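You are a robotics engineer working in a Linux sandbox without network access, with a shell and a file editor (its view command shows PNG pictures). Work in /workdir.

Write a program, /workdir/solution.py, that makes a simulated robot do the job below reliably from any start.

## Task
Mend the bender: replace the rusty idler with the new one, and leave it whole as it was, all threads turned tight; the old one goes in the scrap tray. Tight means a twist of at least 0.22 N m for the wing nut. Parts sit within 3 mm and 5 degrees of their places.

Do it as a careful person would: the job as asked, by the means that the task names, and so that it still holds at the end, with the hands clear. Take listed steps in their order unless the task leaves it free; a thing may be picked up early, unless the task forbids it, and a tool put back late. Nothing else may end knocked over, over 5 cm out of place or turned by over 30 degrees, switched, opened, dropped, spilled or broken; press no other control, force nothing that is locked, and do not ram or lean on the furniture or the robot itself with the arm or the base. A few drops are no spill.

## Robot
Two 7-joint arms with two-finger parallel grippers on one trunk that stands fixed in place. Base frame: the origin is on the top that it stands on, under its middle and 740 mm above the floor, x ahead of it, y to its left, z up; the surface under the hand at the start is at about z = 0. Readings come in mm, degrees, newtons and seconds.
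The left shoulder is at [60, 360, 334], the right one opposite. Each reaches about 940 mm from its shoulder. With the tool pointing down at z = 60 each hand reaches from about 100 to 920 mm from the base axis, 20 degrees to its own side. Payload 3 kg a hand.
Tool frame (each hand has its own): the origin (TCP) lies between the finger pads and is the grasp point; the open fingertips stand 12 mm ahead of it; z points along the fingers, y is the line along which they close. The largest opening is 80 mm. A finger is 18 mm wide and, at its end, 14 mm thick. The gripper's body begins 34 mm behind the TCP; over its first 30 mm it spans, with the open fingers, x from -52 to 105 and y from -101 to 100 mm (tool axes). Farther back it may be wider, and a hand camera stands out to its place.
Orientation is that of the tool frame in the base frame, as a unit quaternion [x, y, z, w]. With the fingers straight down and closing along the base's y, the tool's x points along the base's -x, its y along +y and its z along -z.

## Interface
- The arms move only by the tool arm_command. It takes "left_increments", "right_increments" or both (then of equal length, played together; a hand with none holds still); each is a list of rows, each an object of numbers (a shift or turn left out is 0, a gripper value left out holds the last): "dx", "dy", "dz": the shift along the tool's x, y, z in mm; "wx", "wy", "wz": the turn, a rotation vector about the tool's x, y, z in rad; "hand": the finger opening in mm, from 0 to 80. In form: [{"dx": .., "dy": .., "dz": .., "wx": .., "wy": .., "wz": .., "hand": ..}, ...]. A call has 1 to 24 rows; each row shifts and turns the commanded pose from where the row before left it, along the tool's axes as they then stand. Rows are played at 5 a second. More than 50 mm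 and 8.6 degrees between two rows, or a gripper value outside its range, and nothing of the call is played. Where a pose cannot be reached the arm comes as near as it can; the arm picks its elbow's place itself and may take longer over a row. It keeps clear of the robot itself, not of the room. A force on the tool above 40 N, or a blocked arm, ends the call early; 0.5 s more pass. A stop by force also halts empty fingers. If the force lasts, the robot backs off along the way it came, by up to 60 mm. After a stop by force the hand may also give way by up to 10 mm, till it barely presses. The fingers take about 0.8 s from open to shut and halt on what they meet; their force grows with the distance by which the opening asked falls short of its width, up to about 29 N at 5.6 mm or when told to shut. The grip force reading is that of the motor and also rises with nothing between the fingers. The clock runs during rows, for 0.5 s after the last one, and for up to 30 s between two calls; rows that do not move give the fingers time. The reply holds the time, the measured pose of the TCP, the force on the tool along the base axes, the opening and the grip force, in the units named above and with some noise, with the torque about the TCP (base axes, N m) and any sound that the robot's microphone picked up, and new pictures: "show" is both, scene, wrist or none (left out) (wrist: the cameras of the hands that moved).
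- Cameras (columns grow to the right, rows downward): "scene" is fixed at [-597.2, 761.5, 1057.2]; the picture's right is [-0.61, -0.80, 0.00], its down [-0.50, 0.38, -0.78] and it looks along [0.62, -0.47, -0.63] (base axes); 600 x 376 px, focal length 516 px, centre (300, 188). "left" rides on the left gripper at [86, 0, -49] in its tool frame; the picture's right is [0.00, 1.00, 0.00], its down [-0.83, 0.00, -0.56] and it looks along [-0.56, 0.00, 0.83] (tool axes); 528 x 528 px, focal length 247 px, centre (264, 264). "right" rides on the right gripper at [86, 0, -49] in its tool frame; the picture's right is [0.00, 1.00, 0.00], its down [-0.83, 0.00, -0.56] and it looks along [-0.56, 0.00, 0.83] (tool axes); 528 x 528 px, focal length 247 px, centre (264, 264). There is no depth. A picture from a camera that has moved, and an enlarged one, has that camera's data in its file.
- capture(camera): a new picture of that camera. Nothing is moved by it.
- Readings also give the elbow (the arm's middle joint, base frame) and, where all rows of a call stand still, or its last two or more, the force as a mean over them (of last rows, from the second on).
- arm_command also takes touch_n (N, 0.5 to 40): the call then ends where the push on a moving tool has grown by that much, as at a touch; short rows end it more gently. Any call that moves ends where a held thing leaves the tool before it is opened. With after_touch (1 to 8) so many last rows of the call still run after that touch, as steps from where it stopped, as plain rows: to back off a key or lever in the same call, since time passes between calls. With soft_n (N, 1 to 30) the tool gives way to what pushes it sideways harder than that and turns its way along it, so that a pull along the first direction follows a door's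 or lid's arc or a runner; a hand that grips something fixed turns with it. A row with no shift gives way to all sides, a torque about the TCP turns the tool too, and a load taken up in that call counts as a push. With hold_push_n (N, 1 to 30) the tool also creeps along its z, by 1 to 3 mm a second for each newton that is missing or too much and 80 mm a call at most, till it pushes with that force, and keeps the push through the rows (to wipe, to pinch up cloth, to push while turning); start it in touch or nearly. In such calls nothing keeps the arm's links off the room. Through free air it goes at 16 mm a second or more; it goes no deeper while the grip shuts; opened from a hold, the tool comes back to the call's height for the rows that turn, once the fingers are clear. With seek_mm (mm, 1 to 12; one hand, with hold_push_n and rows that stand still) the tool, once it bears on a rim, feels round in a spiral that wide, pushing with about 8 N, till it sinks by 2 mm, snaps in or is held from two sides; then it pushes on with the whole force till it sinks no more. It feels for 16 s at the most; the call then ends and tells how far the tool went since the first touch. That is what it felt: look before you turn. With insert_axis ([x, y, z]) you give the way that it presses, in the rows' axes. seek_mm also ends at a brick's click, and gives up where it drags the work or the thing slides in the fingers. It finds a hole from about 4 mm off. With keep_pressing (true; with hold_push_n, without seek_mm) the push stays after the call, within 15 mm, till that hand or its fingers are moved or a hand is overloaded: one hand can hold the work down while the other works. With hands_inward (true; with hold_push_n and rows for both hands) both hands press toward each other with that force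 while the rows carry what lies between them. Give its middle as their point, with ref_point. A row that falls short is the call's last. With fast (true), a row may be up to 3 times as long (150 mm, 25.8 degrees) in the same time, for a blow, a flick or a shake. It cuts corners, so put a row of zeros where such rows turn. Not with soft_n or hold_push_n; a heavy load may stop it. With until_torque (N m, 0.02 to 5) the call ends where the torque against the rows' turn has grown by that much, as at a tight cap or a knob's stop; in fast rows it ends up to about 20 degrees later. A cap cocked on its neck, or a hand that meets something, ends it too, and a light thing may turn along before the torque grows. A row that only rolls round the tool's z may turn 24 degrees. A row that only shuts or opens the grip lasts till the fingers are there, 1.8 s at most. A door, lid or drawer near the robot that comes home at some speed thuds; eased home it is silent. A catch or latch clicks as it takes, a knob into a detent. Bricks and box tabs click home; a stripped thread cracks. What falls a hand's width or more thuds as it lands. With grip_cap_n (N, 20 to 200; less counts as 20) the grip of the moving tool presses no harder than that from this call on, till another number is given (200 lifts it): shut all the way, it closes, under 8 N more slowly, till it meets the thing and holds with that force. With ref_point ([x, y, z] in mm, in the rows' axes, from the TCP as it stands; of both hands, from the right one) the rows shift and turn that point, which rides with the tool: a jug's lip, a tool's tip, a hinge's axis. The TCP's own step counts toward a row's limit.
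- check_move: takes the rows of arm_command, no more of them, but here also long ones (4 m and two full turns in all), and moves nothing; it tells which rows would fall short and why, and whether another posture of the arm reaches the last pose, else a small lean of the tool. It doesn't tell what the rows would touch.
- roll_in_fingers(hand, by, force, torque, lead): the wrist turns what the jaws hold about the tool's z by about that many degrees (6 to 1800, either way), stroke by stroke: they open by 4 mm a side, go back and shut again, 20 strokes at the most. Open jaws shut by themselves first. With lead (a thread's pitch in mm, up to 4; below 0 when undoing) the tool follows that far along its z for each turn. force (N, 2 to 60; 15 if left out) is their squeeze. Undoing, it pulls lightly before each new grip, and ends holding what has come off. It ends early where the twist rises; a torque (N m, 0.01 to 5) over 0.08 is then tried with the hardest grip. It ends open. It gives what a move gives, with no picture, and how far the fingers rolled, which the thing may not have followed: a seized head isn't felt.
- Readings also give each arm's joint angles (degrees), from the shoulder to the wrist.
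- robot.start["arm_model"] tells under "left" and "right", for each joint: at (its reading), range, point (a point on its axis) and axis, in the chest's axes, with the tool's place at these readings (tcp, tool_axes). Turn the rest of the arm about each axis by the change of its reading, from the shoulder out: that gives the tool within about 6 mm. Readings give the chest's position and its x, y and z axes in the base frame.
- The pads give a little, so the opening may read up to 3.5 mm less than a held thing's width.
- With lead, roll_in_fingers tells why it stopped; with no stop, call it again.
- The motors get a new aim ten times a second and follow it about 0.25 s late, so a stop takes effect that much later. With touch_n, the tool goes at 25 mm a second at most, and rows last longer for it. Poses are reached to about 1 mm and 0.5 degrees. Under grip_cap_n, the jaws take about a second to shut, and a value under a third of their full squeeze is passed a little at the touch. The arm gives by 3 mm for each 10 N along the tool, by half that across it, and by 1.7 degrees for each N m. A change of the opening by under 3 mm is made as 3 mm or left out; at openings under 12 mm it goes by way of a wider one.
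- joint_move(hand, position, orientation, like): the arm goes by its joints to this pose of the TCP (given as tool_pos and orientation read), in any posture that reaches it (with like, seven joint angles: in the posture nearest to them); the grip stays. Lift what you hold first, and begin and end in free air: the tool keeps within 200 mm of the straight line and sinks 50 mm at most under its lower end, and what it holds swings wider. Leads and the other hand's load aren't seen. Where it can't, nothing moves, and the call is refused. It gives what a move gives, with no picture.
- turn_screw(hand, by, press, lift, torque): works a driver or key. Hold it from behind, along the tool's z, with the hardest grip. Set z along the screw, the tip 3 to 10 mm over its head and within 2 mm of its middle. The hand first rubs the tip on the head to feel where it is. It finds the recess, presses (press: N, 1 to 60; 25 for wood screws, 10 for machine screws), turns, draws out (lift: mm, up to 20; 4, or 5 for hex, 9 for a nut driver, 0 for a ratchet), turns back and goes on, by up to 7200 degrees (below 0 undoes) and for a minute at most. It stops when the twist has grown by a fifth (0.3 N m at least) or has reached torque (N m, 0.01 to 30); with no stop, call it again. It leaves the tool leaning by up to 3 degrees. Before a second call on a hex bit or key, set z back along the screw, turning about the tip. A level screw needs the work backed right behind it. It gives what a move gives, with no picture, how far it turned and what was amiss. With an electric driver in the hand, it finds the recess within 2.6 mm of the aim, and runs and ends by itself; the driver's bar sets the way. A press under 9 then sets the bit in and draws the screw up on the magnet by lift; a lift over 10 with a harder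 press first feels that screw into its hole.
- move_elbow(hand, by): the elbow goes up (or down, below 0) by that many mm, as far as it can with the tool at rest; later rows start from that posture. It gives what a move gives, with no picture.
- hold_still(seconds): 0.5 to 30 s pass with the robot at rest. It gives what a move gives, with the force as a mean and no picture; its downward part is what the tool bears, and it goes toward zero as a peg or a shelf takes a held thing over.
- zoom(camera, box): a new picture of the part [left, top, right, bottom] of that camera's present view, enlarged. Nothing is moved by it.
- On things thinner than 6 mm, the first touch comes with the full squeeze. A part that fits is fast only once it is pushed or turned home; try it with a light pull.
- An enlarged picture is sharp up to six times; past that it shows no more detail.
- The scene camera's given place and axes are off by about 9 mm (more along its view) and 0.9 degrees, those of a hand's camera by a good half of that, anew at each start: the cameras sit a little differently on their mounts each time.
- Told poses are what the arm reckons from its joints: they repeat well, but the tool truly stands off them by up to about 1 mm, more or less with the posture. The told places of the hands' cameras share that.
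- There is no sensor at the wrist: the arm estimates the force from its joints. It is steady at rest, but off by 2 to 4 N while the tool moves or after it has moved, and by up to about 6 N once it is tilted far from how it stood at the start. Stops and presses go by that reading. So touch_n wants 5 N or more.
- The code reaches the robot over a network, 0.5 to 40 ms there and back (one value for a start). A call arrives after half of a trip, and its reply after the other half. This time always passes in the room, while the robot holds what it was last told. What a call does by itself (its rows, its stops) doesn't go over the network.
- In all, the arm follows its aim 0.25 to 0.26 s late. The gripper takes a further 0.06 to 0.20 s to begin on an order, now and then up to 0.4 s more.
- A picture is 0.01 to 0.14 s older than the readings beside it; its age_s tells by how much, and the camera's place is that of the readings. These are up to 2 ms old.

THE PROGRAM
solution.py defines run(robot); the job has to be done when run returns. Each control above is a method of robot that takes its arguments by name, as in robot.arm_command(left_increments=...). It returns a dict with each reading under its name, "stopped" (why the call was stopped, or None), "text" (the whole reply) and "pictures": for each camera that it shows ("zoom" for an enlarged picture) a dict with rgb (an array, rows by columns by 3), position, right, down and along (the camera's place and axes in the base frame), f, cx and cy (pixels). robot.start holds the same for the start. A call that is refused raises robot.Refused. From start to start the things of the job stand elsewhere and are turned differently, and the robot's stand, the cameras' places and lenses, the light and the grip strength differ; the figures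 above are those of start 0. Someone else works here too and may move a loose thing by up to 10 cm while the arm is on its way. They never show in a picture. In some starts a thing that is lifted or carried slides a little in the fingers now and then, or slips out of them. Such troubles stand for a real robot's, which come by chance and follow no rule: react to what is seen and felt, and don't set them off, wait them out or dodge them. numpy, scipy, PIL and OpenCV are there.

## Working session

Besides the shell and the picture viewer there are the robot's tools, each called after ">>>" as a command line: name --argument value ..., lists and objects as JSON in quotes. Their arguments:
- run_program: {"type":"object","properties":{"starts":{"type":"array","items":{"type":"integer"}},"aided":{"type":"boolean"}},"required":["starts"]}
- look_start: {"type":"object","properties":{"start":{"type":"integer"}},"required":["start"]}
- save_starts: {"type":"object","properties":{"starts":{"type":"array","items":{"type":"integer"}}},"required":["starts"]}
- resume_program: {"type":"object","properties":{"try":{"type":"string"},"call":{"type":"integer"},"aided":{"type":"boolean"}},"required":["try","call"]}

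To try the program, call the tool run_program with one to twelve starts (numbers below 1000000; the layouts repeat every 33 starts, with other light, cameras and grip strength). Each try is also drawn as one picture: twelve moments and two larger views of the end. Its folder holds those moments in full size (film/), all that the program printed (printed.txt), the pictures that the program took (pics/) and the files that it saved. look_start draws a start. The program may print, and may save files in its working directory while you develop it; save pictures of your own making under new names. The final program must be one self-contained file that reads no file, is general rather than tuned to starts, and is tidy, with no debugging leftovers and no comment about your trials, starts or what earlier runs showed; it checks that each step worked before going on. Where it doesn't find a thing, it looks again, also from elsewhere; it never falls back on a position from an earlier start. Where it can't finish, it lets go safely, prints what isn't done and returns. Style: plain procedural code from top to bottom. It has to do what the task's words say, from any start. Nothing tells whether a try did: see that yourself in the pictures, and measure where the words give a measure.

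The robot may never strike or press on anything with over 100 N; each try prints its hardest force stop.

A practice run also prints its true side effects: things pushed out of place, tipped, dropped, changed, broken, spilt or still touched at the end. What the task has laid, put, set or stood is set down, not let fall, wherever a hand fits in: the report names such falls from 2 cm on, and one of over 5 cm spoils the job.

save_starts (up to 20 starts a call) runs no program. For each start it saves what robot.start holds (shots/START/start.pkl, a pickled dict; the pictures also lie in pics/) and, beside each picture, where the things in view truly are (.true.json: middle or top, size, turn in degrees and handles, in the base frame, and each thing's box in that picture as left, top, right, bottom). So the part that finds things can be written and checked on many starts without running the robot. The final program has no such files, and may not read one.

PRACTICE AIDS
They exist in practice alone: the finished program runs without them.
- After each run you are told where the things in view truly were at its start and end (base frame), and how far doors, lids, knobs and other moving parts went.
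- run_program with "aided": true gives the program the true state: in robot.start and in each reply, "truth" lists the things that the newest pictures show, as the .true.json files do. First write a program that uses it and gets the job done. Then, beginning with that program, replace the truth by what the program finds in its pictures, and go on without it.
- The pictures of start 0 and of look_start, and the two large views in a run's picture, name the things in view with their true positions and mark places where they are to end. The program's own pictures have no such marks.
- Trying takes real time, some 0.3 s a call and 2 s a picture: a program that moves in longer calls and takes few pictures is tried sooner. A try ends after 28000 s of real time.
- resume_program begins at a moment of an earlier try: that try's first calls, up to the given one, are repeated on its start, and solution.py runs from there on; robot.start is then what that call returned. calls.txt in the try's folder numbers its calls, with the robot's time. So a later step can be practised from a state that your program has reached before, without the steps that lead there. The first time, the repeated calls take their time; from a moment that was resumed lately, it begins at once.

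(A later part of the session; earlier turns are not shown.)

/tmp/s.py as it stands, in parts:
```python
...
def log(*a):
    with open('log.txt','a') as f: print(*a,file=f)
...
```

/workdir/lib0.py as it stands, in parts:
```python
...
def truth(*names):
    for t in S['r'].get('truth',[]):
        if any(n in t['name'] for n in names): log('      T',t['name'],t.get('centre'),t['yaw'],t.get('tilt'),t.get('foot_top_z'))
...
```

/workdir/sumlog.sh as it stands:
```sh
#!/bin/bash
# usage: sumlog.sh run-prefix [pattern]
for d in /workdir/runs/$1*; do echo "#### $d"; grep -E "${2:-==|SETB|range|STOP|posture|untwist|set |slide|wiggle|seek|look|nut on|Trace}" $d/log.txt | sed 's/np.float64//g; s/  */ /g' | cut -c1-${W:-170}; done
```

```bash
cd /workdir && W=190 ./sumlog.sh 034_start17 "SETB|range|STOP|posture|untwist|set |LOST|grip |look"; grep -c chk runs/034_start17/log.txt;  grep chk runs/034_start17/log.txt | tail -5 | cut -c1-220
```

```text
#### /workdir/runs/034_start17
posture 9 [457.2 757.1 403.3 46.2 -0. ] F 1.6 -1.1 2.6 Tz 0.02 w 79.9 [-13, 0, -32, 107, 0, 73, 1] 
grip {'name': 'cap', 'hand': 'right', 'tilt': 0, 'back': 0, 'turn': None, 'pose': array([186. , 0. , 99. , 115.7, 0. ])}
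set cap gap 0.6 44 [ 405.5 -194.6 7.6 30.4 -0.1] F -0.9 -0.7 3.0 Tz -0.08 w 24.8 [20, 21, 3, 155, -13, 4, 5] 
grip {'name': 'crank', 'hand': 'right', 'tilt': 0, 'back': 0, 'turn': 0, 'pose': array([186., 0., 77., 0., 0.])}
set crank gap -1.2 70 [420.6 -74.5 10.3 -45.3 6.8] F -2.5 -1.4 2.4 Tz -0.1 w 25.8 [16, 27, 18, 142, -6, 13, 83] 
range [16, (12.684411424129237), (142.68441142412922)]
set near nut gap 0.1 292 [299.6 15.8 12.1 172.5 15.7] F -3.3 1.1 2.1 Tz 0.04 w 15.6 [40, 26, 14, 140, -73, 20, -50] 
range [0, (37.322223885161094), (205.3222238851611)]
set far nut gap -0.6 459 [ 374.1 -285.3 11.4 58.2 0.2] F -2.0 0.6 4.6 Tz 0.11 w 15.6 [-21, 20, 18, 159, -70, 7, 8] 
grip {'name': 'plate', 'hand': 'right', 'tilt': 0, 'back': 0, 'turn': 90, 'pose': array([186., 0., 64., 90., 0.])}
SETBACK the right hand did not get through: stopped in row 1 (right hand): the held thing left the tool; the commanded pose is now the measured one
 482 [ 345.6 -134.7 82.4 89.5 0.2] F -2.4 0.8 -1.5 Tz 0.1 w 0.0 [-72, -8, 116, 161, 24, 17, -68] STOP in row 1 (right hand): the held thing left the tool; the commanded pose 
SETBACK again the plate slipped out of the fingers
grip {'name': 'plate', 'hand': 'right', 'tilt': 0, 'back': 0, 'turn': 90, 'pose': array([ 345.3, -134.5, 17. , 90. , 0. ])}
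look plate [ 345.3 -134.5 0. 0. ] [ 351. -134.8 0. 1. ] tilt 0 [ 5.7 -0.2 0. 1. ]
set plate gap 0.4 515 [ 345. -135.3 17.4 90.2 0.1] F -3.0 0.9 -4.0 Tz 0.06 w 26.9 [-3, 22, 28, 154, -60, 12, -7] 
grip {'name': 'rusty idler', 'hand': 'right', 'tilt': 0, 'back': 0, 'turn': None, 'pose': array([156. , -42. , 31. , 98.2, 0. ])}
set rusty idler gap 0.0 543 [ 404.7 -390.1 15. 40. 0.3] F -3.6 0.1 4.2 Tz 0.15 w 39.8 [-98, -52, 115, 154, 92, 45, -104] 
untwist 549 [314. 81.8 364.9 105.2 -0.2] F -2.2 0.0 -1.2 Tz -0.06 w 59.8 [-33, -53, 71, 118, 49, 87, -82] 
posture unsafe [-33. -52.9 71. 118.1 49.2 86.8 -81.6] [(-33.0), (-8.0), (93.0), 122, 0, 66, -45] [331.6 55. 315.1]
posture 553 [315.6 82.3 363.5 104.8 0.2] F -3.1 -1.4 -0.4 Tz 0.21 w 59.8 [58, -8, 2, 122, 0, 66, -45] 
grip {'name': 'rusty idler', 'hand': 'right', 'tilt': 32, 'back': 0, 'turn': None, 'pose': array([ 404.7, -390.1, 15. , 40. , 32. ])}
look rusty idler [ 404.7 -390.1 0. 0. ] [ 404. -390. 0. -148.] tilt 0 [-0.7 0.1 0. 0. ]
set rusty idler gap 0.6 580 [ 224.4 -319.7 19.6 8.5 32.1] F -2.1 0.6 0.1 Tz -0.12 w 39.4 [66, 14, -43, 170, 29, 35, -17] 
posture 588 [456.3 754.5 419. 46.2 0.2] F 1.6 -0.5 1.9 Tz 0.05 w 79.9 [60, 2, -106, 105, 2, 76, 0] 
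grip {'name': 'new idler', 'hand': 'right', 'tilt': -20, 'back': 0, 'turn': None, 'pose': array([102. , 223. , 15. , 130.9, -20. ])}
look new idler [102. 223. 0. -9.] [102. 223. 0. -9.] tilt 0 [0. 0. 0. 0.]
set new idler gap 0.0 619 [465.9 -29.6 15. 74.3 -20.2] F -2.3 1.2 1.9 Tz -0.03 w 39.8 [74, 36, -30, 129, 92, 25, -111] 
posture 623 [456.4 755.2 411. 46.2 -0.3] F 2.6 -0.7 1.4 Tz 0.02 w 79.9 [60, 2, -106, 107, 2, 74, 0] 
SETBACK no grip reaches the new idler
posture 631 [446.4 771.6 371. 46.2 0.3] F 1.7 -2.4 -0.1 Tz 0.1 w 79.9 [54, -9, -97, 110, -10, 70, 6] 
grip {'name': 'new idler', 'hand': 'right', 'tilt': -20, 'back': 0, 'turn': None, 'pose': array([465.9, -29.6, 15. , 74.2, -20. ])}
look new idler [465.9 -29.6 0. 0. ] [466. -28. 0. -66.] tilt 0 [0.1 1.6 0. 0. ]
set new idler gap 0.5 652 [465.2 -30.1 15.5 74.3 -19.9] F -5.0 1.1 2.1 Tz -0.15 w 39.8 [76, 36, -32, 129, 92, 26, -110] 
posture 659 [456.2 755.9 410.4 46.2 -0. ] F 0.5 -0.3 1.3 Tz -0.08 w 79.9 [61, 1, -106, 106, 2, 74, 0] 
SETBACK no grip reaches the new idler
posture 667 [446.6 771. 371.6 46.1 0. ] F 0.9 -3.1 1.5 Tz 0.09 w 79.9 [53, -9, -96, 110, -9, 70, 6] 
grip {'name': 'new idler', 'hand': 'right', 'tilt': -20, 'back': 0, 'turn': None, 'pose': array([465.2, -30.1, 15. , 74.1, -20. ])}
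look new idler [465.2 -30.1 0. 0. ] [465. -29. 0. -66.] tilt 0 [-0.2 1.1 0. 0. ]
set new idler gap 0.1 688 [465. -30.5 15.1 73.7 -20. ] F -1.9 -0.7 -0.4 Tz 0.14 w 39.8 [78, 37, -34, 129, 94, 27, -110] 
posture 694 [456. 756.3 410.6 46.1 0.1] F 2.0 -0.2 1.5 Tz 0.06 w 79.9 [61, 1, -106, 106, 1, 74, 0] 
SETBACK no grip reaches the new idler
posture 702 [446.4 771. 371.3 46.1 0.2] F 1.7 -1.8 1.0 Tz -0.01 w 79.9 [53, -9, -96, 110, -9, 69, 6] 
grip {'name': 'new idler', 'hand': 'right', 'tilt': -20, 'back': 0, 'turn': None, 'pose': array([465. , -30.5, 15. , 74.1, -20. ])}
look new idler [465. -30.5 0. 0. ] [465. -30. 0. -66.] tilt 0 [0. 0.5 0. 0. ]
set new idler gap 0.7 724 [465.5 -30.4 15.7 74.3 -19.9] F -1.5 2.7 2.3 Tz -0.03 w 39.8 [75, 36, -31, 129, 92, 25, -110] 
posture 729 [456.4 756. 410.6 46.3 -0.1] F 0.5 -1.2 3.2 Tz 0.06 w 79.9 [57, 2, -103, 106, 2, 74, 0] 
SETBACK no grip reaches the new idler
0
```

```bash
cd /workdir && cat > sumlog.sh <<'E'
#!/bin/bash
# usage: sumlog.sh 'run glob' [pattern]
for d in /workdir/runs/$1; do echo "#### $d"; grep -E "${2:-==|SETB|range|STOP|posture|untwist|set |slide|wiggle|seek|look|nut on|Trace}" $d/log.txt | sed 's/np.float64//g; s/  */ /g' | cut -c1-${W:-170}; done
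E
grep -h posture runs/034_start{0,1,15,16,2,30,23}/log.txt | cut -c1-140 | head -12; for s in 2 30; do grep -B4 -A2 -m1 SETBACK runs/034_start$s/log.txt | cut -c1-170; grep -E "range|STOP" runs/034_start$s/log.txt | cut -c1-250; done; python3 - <<'E'
import json
for l in open('/workdir/runs/034_start17/truth.jsonl'):
    d=json.loads(l);print(d['tag'],d['time'],[(t['centre'],t['yaw']) for t in d['truth'] if t['name']=='leaflet'])
E
```

```text
posture 8 [456.9 756.6 403.4  46.2  -0.1] F 0.1 -1.9 -0.8 Tz 0.05 w 80.0 [-35, 0, -10, 107, 0, 73, 1]  
posture 8 [457.2 756.9 403.6  46.3   0.3] F -0.8 -0.1 0.2 Tz -0.11 w 79.9 [-40, 0, -5, 107, 0, 74, 1]  
posture 8 [457.  756.6 403.8  46.1  -0.2] F -0.7 -0.2 0.2 Tz -0.16 w 80.0 [-32, 0, -13, 107, 0, 73, 1]  
posture 8 [456.4 757.3 403.   46.2   0.2] F 0.5 -0.3 0.9 Tz -0.12 w 79.9 [-33, 0, -12, 107, 0, 73, 1]  
posture 8 [457.  756.8 403.5  46.3   0.1] F -0.4 -0.2 0.9 Tz -0.28 w 79.9 [-24, 0, -21, 107, 0, 73, 1]  
      chk [ 390.  -450.    12.    29.7    0. ] right hand would fall short: row 1, 2 (row 1: the arm would meet the other arm; short by 105.
      chk [ 390.  -450.    12.    29.7    0. ] right hand would fall short: row 1, 2 (row 1: the arm would meet the other arm; short by 175.
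posture 9 [456.8 756.5 403.8  46.2   0.3] F -0.9 0.7 1.1 Tz 0.01 w 80.0 [-22, 0, -23, 107, 0, 73, 1]  
posture 247 [318.8  80.4 305.3 104.4   0.3] F -0.8 0.5 -0.3 Tz -0.05 w 51.5 [-8, -12, 66, 127, 13, 59, -54]  
posture 250 [315.   82.1 363.7 105.2  -0.2] F -1.5 2.6 -0.7 Tz -0.04 w 51.5 [56, -8, 4, 122, 1, 66, -46]  
posture 10 [457.1 756.6 403.2  46.2   0.4] F 0.1 2.0 -0.2 Tz -0.02 w 80.2 [5, 0, -50, 107, 0, 74, 1]  
posture 532 [318.2  80.1 304.4 104.4   0.4] F -0.6 -0.7 -0.3 Tz 0.2 w 59.7 [-8, -12, 65, 127, 12, 58, -54]  
  grasp 19 423 [169.3 192.1  72.4  86.8  -0.1] F 2.2 0.0 -2.2 Tz 0.15 w 15.5 [71, 27, 7, 124, -7, 30, -3]  
stroke 99 60.9 426 [169.6 192.6  72.5 186.   -0.1] F -1.3 -0.3 -0.9 Tz 0.15 w 15.5 [52, 30, 26, 123, -24, 32, -91]  
  pull 2.9 427 [169.4 192.2  75.4 186.   -0. ] F 1.6 -0.2 -2.6 Tz 0.07 w 15.5 [51, 29, 26, 123, -24, 33, -91]  
 lifted 429 [169.2 192.2  95.3 186.   -0. ] F 0.9 -1.0 -1.4 Tz 0.07 w 15.5 [50, 27, 28, 124, -22, 35, -92]  
SETBACK the right hand did not get through: out of reach
 432 [169.6 192.1 155.3 185.8   0. ] F 0.0 0.0 -1.2 Tz -0.04 w 15.5 [46, 19, 33, 124, -16, 40, -96]  
      chk [ 390.  -450.    12.    29.7    0. ] right hand would fall short: row 1, 2 (row 1: the arm would meet the other arm; short by 105.0 mm and 0.0 degrees; another 
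range [0, np.float64(34.35790864432022), np.float64(202.35790864432022)]
range [0, np.float64(59.72999489199961), np.float64(185.7299948919996)]
range [0, np.float64(59.72999489199961), np.float64(185.7299948919996)]
range [0, np.float64(59.72999489199961), np.float64(185.7299948919996)]
stroke 10 5.2 596 [ 390.9 -450.1   18.6   95.3    0. ] F 0.9 0.1 4.1 Tz 0.23 w 3.3 [-20, 16, 1, 163, -15, 1, -100] STOP in row 3 (right hand): the force on the tool passed its limit at 68 N (t 
range [0, np.float64(59.72999489199961), np.float64(185.7299948919996)]
  grasp 20 438 [169.9 192.1  72.7  85.4   0.2] F -0.6 2.3 1.8 Tz 0.05 w 15.7 [75, 26, 3, 124, -3, 30, -5]  
stroke 100 60.9 442 [170.2 192.   72.7 185.7   0.2] F -0.6 1.3 -1.5 Tz -0.13 w 15.7 [57, 28, 20, 124, -19, 31, -94]  
  pull 3.5 442 [170.1 191.7  76.2 185.8   0.2] F -0.7 2.2 -2.5 Tz -0.03 w 15.7 [57, 28, 21, 124, -19, 31, -94]  
 lifted 445 [169.6 191.7  96.3 185.8   0.2] F -2.1 0.9 -3.0 Tz -0.17 w 15.7 [56, 25, 22, 124, -17, 33, -95]  
SETBACK the right hand did not get through: out of reach
 448 [170.1 192.2 155.5 185.8   0.1] F -1.3 1.3 -2.4 Tz -0.18 w 15.7 [53, 18, 26, 124, -12, 41, -98]  
set far nut gap 0.0 456 [300.  105.6  12.  137.4  -0.3] F -2.7 3.1 3.5 Tz -0.02 w 15.7 [52, 31, 9, 130, -13, 19, -65]  
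range [0, np.float64(34.35790864432022), np.float64(202.35790864432022)]
range [0, np.float64(59.72999489199961), np.float64(185.7299948919996)]
range [0, np.float64(59.72999489199961), np.float64(185.7299948919996)]
range [0, np.float64(59.72999489199961), np.float64(185.7299948919996)]
range [0, np.float64(59.72999489199961), np.float64(185.7299948919996)]
V1 11.3 []
V2 13.8 [([458.0, 242.0, 133.0], -105.0)]
K 16.3 [([458.0, 242.0, 133.0], -105.0)]
K 19.2 [([458.0, 242.0, 133.0], -105.0)]
K 22.2 [([458.0, 242.0, 133.0], -105.0)]
plate 491.8 [([458.0, 242.0, 133.0], -105.0)]
rusty idler 558.4 []
new idler 593.1 [([458.0, 242.0, 133.0], -105.0)]
new idler 634.0 [([474.0, 251.0, 133.0], -103.0)]
new idler 669.4 [([474.0, 252.0, 133.0], -103.0)]
new idler 705.3 [([474.0, 252.0, 133.0], -103.0)]
```

```bash
cd /workdir && W=150 ./sumlog.sh 034_start23 "==|SETB|STOP|slide|wiggle|seek|nut on|turned"; n=$(grep -n "nut on" runs/034_start23/log.txt | head -1 | cut -d: -f1); sed -n "$n,$((n+3))p;$((n+52)),$((n+80))p" runs/034_start23/log.txt | sed 's/  */ /g' | cut -c1-100
```

```text
#### /workdir/runs/034_start23
== done 0 park cap cpu 0.3 t 50.9
== done 1 park crank cpu 0.3 t 77.1
== done 2 park_nut near nut cpu 0.6 t 298.6
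== done 3 park_nut far nut cpu 0.5 t 470.7
== done 4 park plate cpu 0.3 t 501.0
== done 5 scrap rusty idler cpu 0.8 t 566.0
slide new idler gap 0.8 639 [156. -41. 31.8 98.2 0. ] F 1.9 6.9 -3.6 Tz 0.09 w 39.9 [95, 13, -12, 164, 37, 4, -52] 
== done 6 fit new idler cpu 0.8 t 641.1
slide plate gap -0.4 669 [186. -0. 63.6 90. 0.1] F -0.3 0.2 -1.9 Tz -0.03 w 26.6 [110, 11, -34, 158, 25, 15, -37] 
== done 7 fit plate cpu 0.2 t 671.9
nut on gap -1.0 696 [170.1 91.7 72. 203.1 -0.2] F 1.1 -5.7 6.0 Tz 0.1 w 15.2 [84, 16, -7, 144, 6, 21, -131] 
 turned 700 [170.8 92.4 71.6 83.2 -0.1] F 3.5 -4.1 3.4 Tz 0.04 w 15.2 [107, 18, -27, 143, 22, 22, -23] 
stroke -107 53.0 847 [170.6 92.5 64.6 98.4 0.1] F 0.0 1.9 -0.3 Tz 0.05 w 38.4 [100, 18, -21, 143, 18, 21, -35] STOP in row 6 (right hand): the torque 
stroke -48 52.8 856 [170.1 92.2 64.7 157.6 -0.3] F -0.4 0.4 -0.8 Tz 0.01 w 15.6 [85, 17, -8, 144, 8, 19, -87] STOP in row 14 (right hand): the torque 
stroke -9 53.0 860 [170.2 92. 65.7 153.6 -0.2] F -0.7 -0.9 -1.0 Tz 0.0 w 15.6 [86, 17, -8, 144, 7, 20, -83] STOP in row 4 (right hand): the torque gre
stroke -2 53.0 865 [170.5 91.9 65.6 151.4 0.1] F -1.7 0.1 -0.6 Tz -0.19 w 15.6 [86, 17, -8, 144, 7, 20, -80] STOP in row 3 (right hand): the torque gr
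stroke -3 53.0 870 [170.2 92.1 65.4 148.6 -0. ] F -0.3 1.7 0.3 Tz -0.14 w 15.6 [86, 17, -8, 144, 7, 20, -78] STOP in row 3 (right hand): the torque gr
stroke -2 53.0 874 [170.5 91.9 65.4 146.4 -0.1] F -0.9 1.0 -0.3 Tz -0.07 w 15.6 [86, 17, -8, 144, 7, 20, -75] STOP in row 3 (right hand): the torque g
stroke -2 53.0 878 [170.5 91.9 65.3 144.5 -0.1] F -0.2 0.1 0.2 Tz -0.11 w 15.6 [86, 17, -8, 144, 7, 20, -74] STOP in row 2 (right hand): the torque gr
stroke -62 52.8 889 [170. 92.2 65. 143.6 -0.1] F 0.0 0.5 -0.6 Tz 0.24 w 16.0 [86, 17, -8, 144, 7, 19, -72] STOP in row 17 (right hand): the torque gre
stroke -63 52.8 897 [170.3 91.9 65.2 142.5 -0.3] F -0.2 -0.8 0.0 Tz 0.18 w 16.0 [85, 17, -8, 144, 7, 20, -72] STOP in row 18 (right hand): the torque 
stroke -64 52.8 906 [170.3 91.9 65. 141.6 -0.1] F -0.1 0.2 -0.8 Tz 0.27 w 16.0 [85, 17, -7, 144, 7, 20, -70] STOP in row 18 (right hand): the torque g
stroke -64 52.8 915 [170.2 91.9 65.2 141.2 -0.1] F 0.4 -1.3 -0.9 Tz 0.24 w 16.0 [84, 17, -7, 144, 6, 19, -69] STOP in row 18 (right hand): the torque 
stroke -64 52.8 926 [170.3 91.9 64.9 140.8 -0.2] F 0.2 0.4 -0.5 Tz 0.07 w 16.0 [84, 17, -7, 144, 6, 19, -69] STOP in row 18 (right hand): the torque g
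stroke -65 52.8 936 [170. 92. 65.2 140.2 -0.1] F 0.2 -1.1 -0.9 Tz 0.25 w 16.0 [84, 17, -7, 144, 6, 19, -68] STOP in row 18 (right hand): the torque gr
stroke -66 52.8 944 [170.2 91.9 64.8 139.8 -0.2] F 0.7 -0.4 -1.9 Tz 0.22 w 16.0 [83, 17, -6, 144, 6, 19, -68] STOP in row 18 (right hand): the torque 
stroke -66 52.8 953 [170.4 91.8 65.1 139.4 0. ] F 0.7 -0.2 0.9 Tz 0.04 w 16.0 [84, 17, -7, 144, 6, 19, -67] STOP in row 19 (right hand): the torque gr
stroke -66 52.8 963 [170.4 91.8 65.2 139.5 0.2] F 0.2 0.7 -0.1 Tz -0.04 w 15.6 [84, 17, -7, 144, 5, 20, -67] STOP in row 18 (right hand): the torque g
stroke -67 52.8 971 [170.5 91.8 65. 138.4 -0. ] F -0.3 -0.5 0.0 Tz 0.05 w 15.6 [83, 17, -6, 144, 5, 20, -66] STOP in row 19 (right hand): the torque g
stroke -68 52.8 982 [170.2 91.9 64.8 136.8 -0.3] F 1.2 0.5 -0.5 Tz 0.2 w 16.0 [83, 17, -6, 144, 6, 19, -65] STOP in row 19 (right hand): the torque gr
stroke -68 52.8 990 [170.4 91.9 65.3 136.2 -0.2] F 0.0 0.0 -1.0 Tz -0.06 w 15.6 [83, 17, -6, 144, 5, 20, -64] STOP in row 20 (right hand): the torque 
stroke -69 52.8 999 [170.7 91.7 65.1 135. 0. ] F 0.4 -1.1 -0.8 Tz 0.04 w 15.6 [82, 17, -5, 144, 5, 20, -62] STOP in row 20 (right hand): the torque gr
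stroke -70 52.8 1009 [170.3 91.9 65. 134.2 -0.3] F 0.9 -0.1 -0.7 Tz 0.17 w 16.0 [83, 17, -6, 144, 5, 19, -62] STOP in row 20 (right hand): the torque 
stroke -69 52.8 1019 [170.3 92. 64.9 134.7 -0.1] F -0.5 0.3 0.3 Tz -0.01 w 16.0 [82, 17, -5, 144, 4, 19, -62] STOP in row 20 (right hand): the torque 
stroke -41 52.9 1027 [170.4 91.9 64.6 134.9 0.3] F -1.3 -0.5 -0.6 Tz 0.26 w 16.0 [81, 17, -4, 144, 3, 20, -61] STOP in row 11 (right hand): the torque
stroke -69 52.8 1038 [170.4 92.1 65.1 134.6 -0.3] F 0.6 -1.5 -0.7 Tz 0.12 w 16.0 [81, 17, -4, 144, 4, 19, -61] STOP in row 20 (right hand): the torque
stroke -69 52.8 1049 [170.3 91.9 64.9 134.7 -0.1] F -0.2 0.0 -0.2 Tz 0.13 w 16.0 [80, 17, -4, 144, 4, 19, -61] STOP in row 20 (right hand): the torque
stroke -41 52.9 1057 [170.2 91.9 64.6 134.1 -0.2] F 0.1 -1.3 -0.4 Tz -0.02 w 16.0 [80, 17, -3, 144, 3, 19, -60] STOP in row 13 (right hand): the torqu
stroke -70 52.8 1066 [170.2 92.2 65.6 133.8 0.1] F 0.5 -1.5 0.0 Tz 0.33 w 16.0 [80, 17, -3, 144, 2, 20, -59] STOP in row 20 (right hand): the torque g
stroke -11 53.0 1071 [169.2 91.5 65.4 192.5 0.2] F -0.4 0.3 1.3 Tz -0.01 w 15.6 [67, 17, 8, 144, -8, 20, -111] STOP in row 4 (right hand): the torque 
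stroke -70 52.8 1080 [170.6 91.7 65.3 134.2 -0.3] F 0.9 0.0 -0.9 Tz 0.26 w 16.0 [78, 17, -2, 144, 2, 19, -59] STOP in row 20 (right hand): the torque 
stroke -30 52.9 1086 [170.6 91.7 65.1 133.4 0. ] F -0.7 -0.1 0.9 Tz -0.1 w 16.0 [78, 17, -2, 144, 2, 20, -58] STOP in row 10 (right hand): the torque 
stroke -71 52.8 1096 [170.2 92.2 64.9 132.6 -0.2] F 0.0 -0.5 -0.2 Tz 0.09 w 16.0 [76, 17, 0, 144, 0, 19, -56] STOP in row 20 (right hand): the torque 
stroke -71 52.8 1106 [170.1 92.1 64.9 132.5 -0. ] F -0.6 -1.1 -1.5 Tz 0.07 w 16.0 [76, 17, 0, 144, 0, 19, -56] STOP in row 20 (right hand): the torque
stroke -41 52.9 1112 [170.2 91.9 65.5 131.8 -0.5] F -0.4 -0.3 -0.8 Tz -0.08 w 16.0 [75, 17, 1, 144, 0, 19, -56] STOP in row 12 (right hand): the torqu
stroke -72 52.8 1123 [170.2 92. 65. 132. -0.1] F 0.0 -1.5 0.1 Tz 0.15 w 16.0 [75, 17, 1, 144, -1, 19, -55] STOP in row 21 (right hand): the torque gre
stroke -40 52.9 1131 [170.5 91.9 64.9 132.2 -0.2] F 2.0 -1.2 -1.4 Tz 0.36 w 16.0 [74, 17, 2, 144, -1, 19, -55] STOP in row 12 (right hand): the torque
stroke -71 52.8 1142 [170.5 91.9 64.7 132.7 -0. ] F 1.2 -0.5 -0.3 Tz 0.1 w 16.0 [72, 17, 4, 144, -3, 19, -54] STOP in row 20 (right hand): the torque 
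stroke -41 52.9 1149 [170.4 91.9 64.7 132.4 0.2] F 1.3 -1.2 -0.7 Tz 0.25 w 16.0 [72, 17, 4, 144, -4, 20, -53] STOP in row 12 (right hand): the torque 
stroke -71 52.8 1161 [170.2 92. 64.9 132.5 -0.2] F -0.1 -0.7 -0.9 Tz 0.26 w 16.0 [72, 17, 4, 144, -4, 19, -53] STOP in row 20 (right hand): the torque
stroke -28 52.9 1168 [169.7 92.4 64.8 145.6 -0.1] F -0.9 0.8 -1.9 Tz 0.2 w 15.6 [67, 17, 8, 143, -7, 20, -64] STOP in row 9 (right hand): the torque g
stroke -14 53.0 1172 [170.3 92. 64.9 131.4 -0.4] F 0.1 -0.6 -0.2 Tz 0.16 w 16.0 [69, 17, 6, 144, -5, 19, -51] STOP in row 6 (right hand): the torque g
stroke -73 52.7 1182 [170.2 92.1 64.9 130.7 0.2] F 0.6 -0.2 -0.9 Tz 0.31 w 16.0 [70, 17, 6, 144, -6, 19, -50] STOP in row 21 (right hand): the torque 
stroke -73 52.7 1191 [170.2 92.2 64.7 130.8 -0.4] F 0.2 -1.7 -0.6 Tz 0.37 w 16.0 [65, 17, 10, 144, -8, 19, -49] STOP in row 21 (right hand): the torqu
stroke -33 52.9 1199 [169.7 91.8 65.6 170.5 -0.1] F 0.2 -0.1 -0.5 Tz 0.06 w 15.2 [56, 18, 18, 143, -15, 20, -83] STOP in row 10 (right hand): the torq
stroke -30 52.9 1206 [170.4 92.1 65.2 131.1 -0.2] F -0.5 0.6 -0.6 Tz 0.01 w 16.0 [63, 17, 12, 144, -10, 20, -48] STOP in row 9 (right hand): the torqu
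stroke -41 52.9 1214 [170.3 92.1 64.7 130.8 -0.2] F -0.5 -1.4 -0.1 Tz 0.03 w 16.0 [61, 17, 13, 144, -11, 20, -46] STOP in row 12 (right hand): the tor
stroke -72 52.8 1226 [170.2 92.3 65. 131.7 -0.4] F -0.4 -0.4 2.1 Tz 0.26 w 16.0 [60, 17, 15, 144, -12, 20, -46] STOP in row 20 (right hand): the torqu
stroke -72 52.8 1236 [170.4 92.1 65. 131.8 -0. ] F -0.4 0.4 -1.4 Tz 0.12 w 16.0 [59, 18, 15, 143, -13, 20, -46] STOP in row 21 (right hand): the torqu
stroke -18 52.9 1242 [170.3 92.1 65.4 131.1 0.1] F 0.8 -1.2 1.2 Tz 0.26 w 16.0 [58, 18, 16, 143, -14, 20, -45] STOP in row 7 (right hand): the torque 
stroke -19 52.9 1248 [169.3 91.6 65.4 184.7 0.1] F 0.2 -0.9 1.4 Tz 0.04 w 15.6 [46, 19, 27, 143, -24, 22, -91] STOP in row 6 (right hand): the torque 
stroke -71 52.8 1257 [170.3 91.9 65. 132.5 -0.3] F 0.1 0.4 -0.8 Tz 0.01 w 16.0 [54, 18, 19, 143, -16, 20, -45] STOP in row 20 (right hand): the torque
stroke -23 52.9 1263 [170.3 91.9 65.2 131.7 0.1] F 1.2 0.4 -0.5 Tz 0.22 w 16.0 [54, 18, 20, 143, -17, 21, -43] STOP in row 8 (right hand): the torque 
stroke -71 52.8 1272 [170.2 92.1 65.5 132.4 -0.4] F -1.4 -0.8 1.2 Tz 0.27 w 16.0 [53, 18, 20, 143, -17, 20, -44] STOP in row 20 (right hand): the torq
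stroke -42 52.9 1279 [170.4 92. 65.5 131.3 0. ] F 1.4 0.3 -0.7 Tz 0.01 w 16.0 [52, 18, 21, 143, -18, 21, -42] STOP in row 13 (right hand): the torque 
stroke -73 52.7 1289 [170.4 91.8 64.8 131. -0.4] F 1.5 -0.9 0.3 Tz 0.17 w 16.0 [52, 18, 21, 143, -18, 20, -41] STOP in row 21 (right hand): the torque
stroke -73 52.7 1298 [170.4 91.9 64.5 130.9 -0.2] F -0.8 0.8 1.7 Tz 0.27 w 16.0 [52, 18, 21, 143, -18, 21, -42] STOP in row 21 (right hand): the torqu
stroke -73 52.7 1308 [170.3 92. 64.6 131. 0. ] F 2.0 -0.3 -0.5 Tz 0.22 w 16.0 [52, 18, 21, 143, -19, 21, -41] STOP in row 21 (right hand): the torque 
stroke -10 53.0 1314 [170.1 91.8 65.2 193.6 0.2] F 0.4 0.7 -0.8 Tz 0.06 w 15.6 [38, 21, 33, 142, -31, 23, -95] STOP in row 5 (right hand): the torque 
stroke -61 52.8 1322 [170.2 91.9 65. 131.4 -0.1] F -0.5 1.0 0.5 Tz 0.3 w 16.0 [50, 19, 23, 143, -20, 21, -41] STOP in row 18 (right hand): the torque 
stroke -16 52.9 1327 [170. 91.8 65. 187.3 0.2] F -1.9 -1.9 0.7 Tz 0.11 w 15.6 [38, 21, 34, 142, -31, 23, -89] STOP in row 5 (right hand): the torque g
stroke -71 52.8 1338 [170.2 91.8 65.1 132.5 -0.1] F -1.2 0.3 -0.6 Tz 0.13 w 16.0 [47, 19, 25, 143, -22, 21, -40] STOP in row 20 (right hand): the torq
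stroke -7 53.0 1342 [170.1 92. 65.9 148.9 0. ] F -0.2 0.3 -0.3 Tz 0.04 w 15.6 [44, 20, 29, 143, -25, 22, -54] STOP in row 3 (right hand): the torque g
stroke -17 52.9 1348 [170.5 91.7 65. 132.8 -0.1] F -0.5 1.4 -0.2 Tz 0.13 w 15.6 [47, 19, 26, 143, -23, 21, -40] STOP in row 6 (right hand): the torque
stroke -71 52.8 1358 [170.5 91.9 65. 132.4 -0.1] F -0.2 0.4 0.0 Tz 0.14 w 16.0 [45, 19, 27, 143, -24, 22, -39] STOP in row 21 (right hand): the torque
stroke -42 52.9 1364 [170.4 92. 65. 131.3 0. ] F -0.7 -1.0 -0.6 Tz 0.13 w 16.0 [45, 20, 28, 143, -24, 22, -38] STOP in row 13 (right hand): the torque
stroke -73 52.7 1374 [170.4 92. 64.7 131.2 -0.5] F -0.5 -0.5 -1.1 Tz 0.14 w 16.0 [44, 20, 28, 143, -25, 21, -37] STOP in row 21 (right hand): the torq
stroke -71 52.8 1384 [170.3 91.8 64.1 132.1 -0.3] F -1.4 -1.4 1.5 Tz 0.35 w 16.0 [42, 20, 30, 142, -26, 22, -37] STOP in row 20 (right hand): the torq
stroke -18 52.9 1390 [170.5 91.8 65.4 132. -0.3] F -0.1 -0.7 2.1 Tz 0.16 w 16.0 [42, 20, 30, 142, -26, 22, -37] STOP in row 7 (right hand): the torque
SETBACK the far nut does not come tight
SETBACK the fingers did not close on the far nut
SETBACK the fingers did not close on the far nut
SETBACK the fingers did not close on the far nut
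nut on gap -1.0 696 [170.1 91.7 72. 203.1 -0.2] F 1.1 -5.7 6.0 Tz 0.1 w 15.2 [84, 16, -7, 144, 6, 21
 turned 700 [170.8 92.4 71.6 83.2 -0.1] F 3.5 -4.1 3.4 Tz 0.04 w 15.2 [107, 18, -27, 143, 22, 22, -2
 pull 0.1 702 [170.7 92.5 71.7 83.1 0.2] F 4.1 3.0 -13.7 Tz 0.07 w 15.2 [107, 18, -27, 143, 22, 23, 
 grasp 81 707 [169.6 91.7 72. 182.3 -0.3] F 0.6 0.7 0.0 Tz 0.07 w 38.4 [85, 16, -8, 144, 7, 21, -111
stroke -2 53.0 865 [170.5 91.9 65.6 151.4 0.1] F -1.7 0.1 -0.6 Tz -0.19 w 15.6 [86, 17, -8, 144, 7, 
 twist -0.17
 grasp -20 869 [170. 92.1 65.4 151.5 0.1] F 1.0 3.5 -2.0 Tz 0.05 w 15.6 [86, 17, -8, 144, 7, 20, -80
stroke -3 53.0 870 [170.2 92.1 65.4 148.6 -0. ] F -0.3 1.7 0.3 Tz -0.14 w 15.6 [86, 17, -8, 144, 7, 
 twist -0.12
 grasp -20 873 [170.2 92.1 65.3 148.7 -0. ] F -0.1 0.4 1.0 Tz 0.02 w 15.6 [86, 17, -8, 144, 7, 20, -
stroke -2 53.0 874 [170.5 91.9 65.4 146.4 -0.1] F -0.9 1.0 -0.3 Tz -0.07 w 15.6 [86, 17, -8, 144, 7,
 twist -0.17
 grasp -20 877 [170.2 92.1 65.3 146.4 0.1] F -0.1 1.1 -0.4 Tz 0.2 w 15.6 [86, 17, -8, 144, 7, 20, -7
stroke -2 53.0 878 [170.5 91.9 65.3 144.5 -0.1] F -0.2 0.1 0.2 Tz -0.11 w 15.6 [86, 17, -8, 144, 7, 
 twist -0.23
 grasp -81 882 [169.5 91.5 65. 205.4 0.1] F 0.1 -1.4 1.2 Tz 0.0 w 15.6 [74, 17, 2, 144, -2, 20, -127
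stroke -62 52.8 889 [170. 92.2 65. 143.6 -0.1] F 0.0 0.5 -0.6 Tz 0.24 w 16.0 [86, 17, -8, 144, 7, 19
 twist 0.18
 grasp -83 893 [170.1 91.7 65.1 205.4 -0.1] F -0.1 0.6 -1.6 Tz 0.13 w 15.6 [73, 17, 3, 144, -3, 20, 
stroke -63 52.8 897 [170.3 91.9 65.2 142.5 -0.3] F -0.2 -0.8 0.0 Tz 0.18 w 16.0 [85, 17, -8, 144, 7,
 twist -0.02
 grasp -84 901 [169.8 91.6 65. 205.5 0. ] F 0.4 1.0 0.2 Tz 0.21 w 15.6 [72, 17, 4, 144, -3, 20, -127
stroke -64 52.8 906 [170.3 91.9 65. 141.6 -0.1] F -0.1 0.2 -0.8 Tz 0.27 w 16.0 [85, 17, -7, 144, 7, 
 twist 0.20
 grasp -85 910 [169.8 91.6 65.2 205.4 0.1] F 0.3 0.0 0.3 Tz 0.14 w 15.6 [72, 17, 4, 144, -4, 20, -12
stroke -64 52.8 915 [170.2 91.9 65.2 141.2 -0.1] F 0.4 -1.3 -0.9 Tz 0.24 w 16.0 [84, 17, -7, 144, 6,
 twist 0.05
 grasp -85 919 [169.8 91.6 64.9 205.3 -0. ] F -0.2 -2.9 0.7 Tz 0.04 w 15.6 [71, 17, 4, 144, -4, 20, 
stroke -64 52.8 926 [170.3 91.9 64.9 140.8 -0.2] F 0.2 0.4 -0.5 Tz 0.07 w 16.0 [84, 17, -7, 144, 6, 
 twist -0.08
 grasp -86 930 [169.7 91.6 65.3 205.4 0.1] F -1.2 -1.4 -0.3 Tz -0.08 w 16.0 [71, 17, 5, 144, -4, 20,
stroke -65 52.8 936 [170. 92. 65.2 140.2 -0.1] F 0.2 -1.1 -0.9 Tz 0.25 w 16.0 [84, 17, -7, 144, 6, 1
 twist 0.19
```

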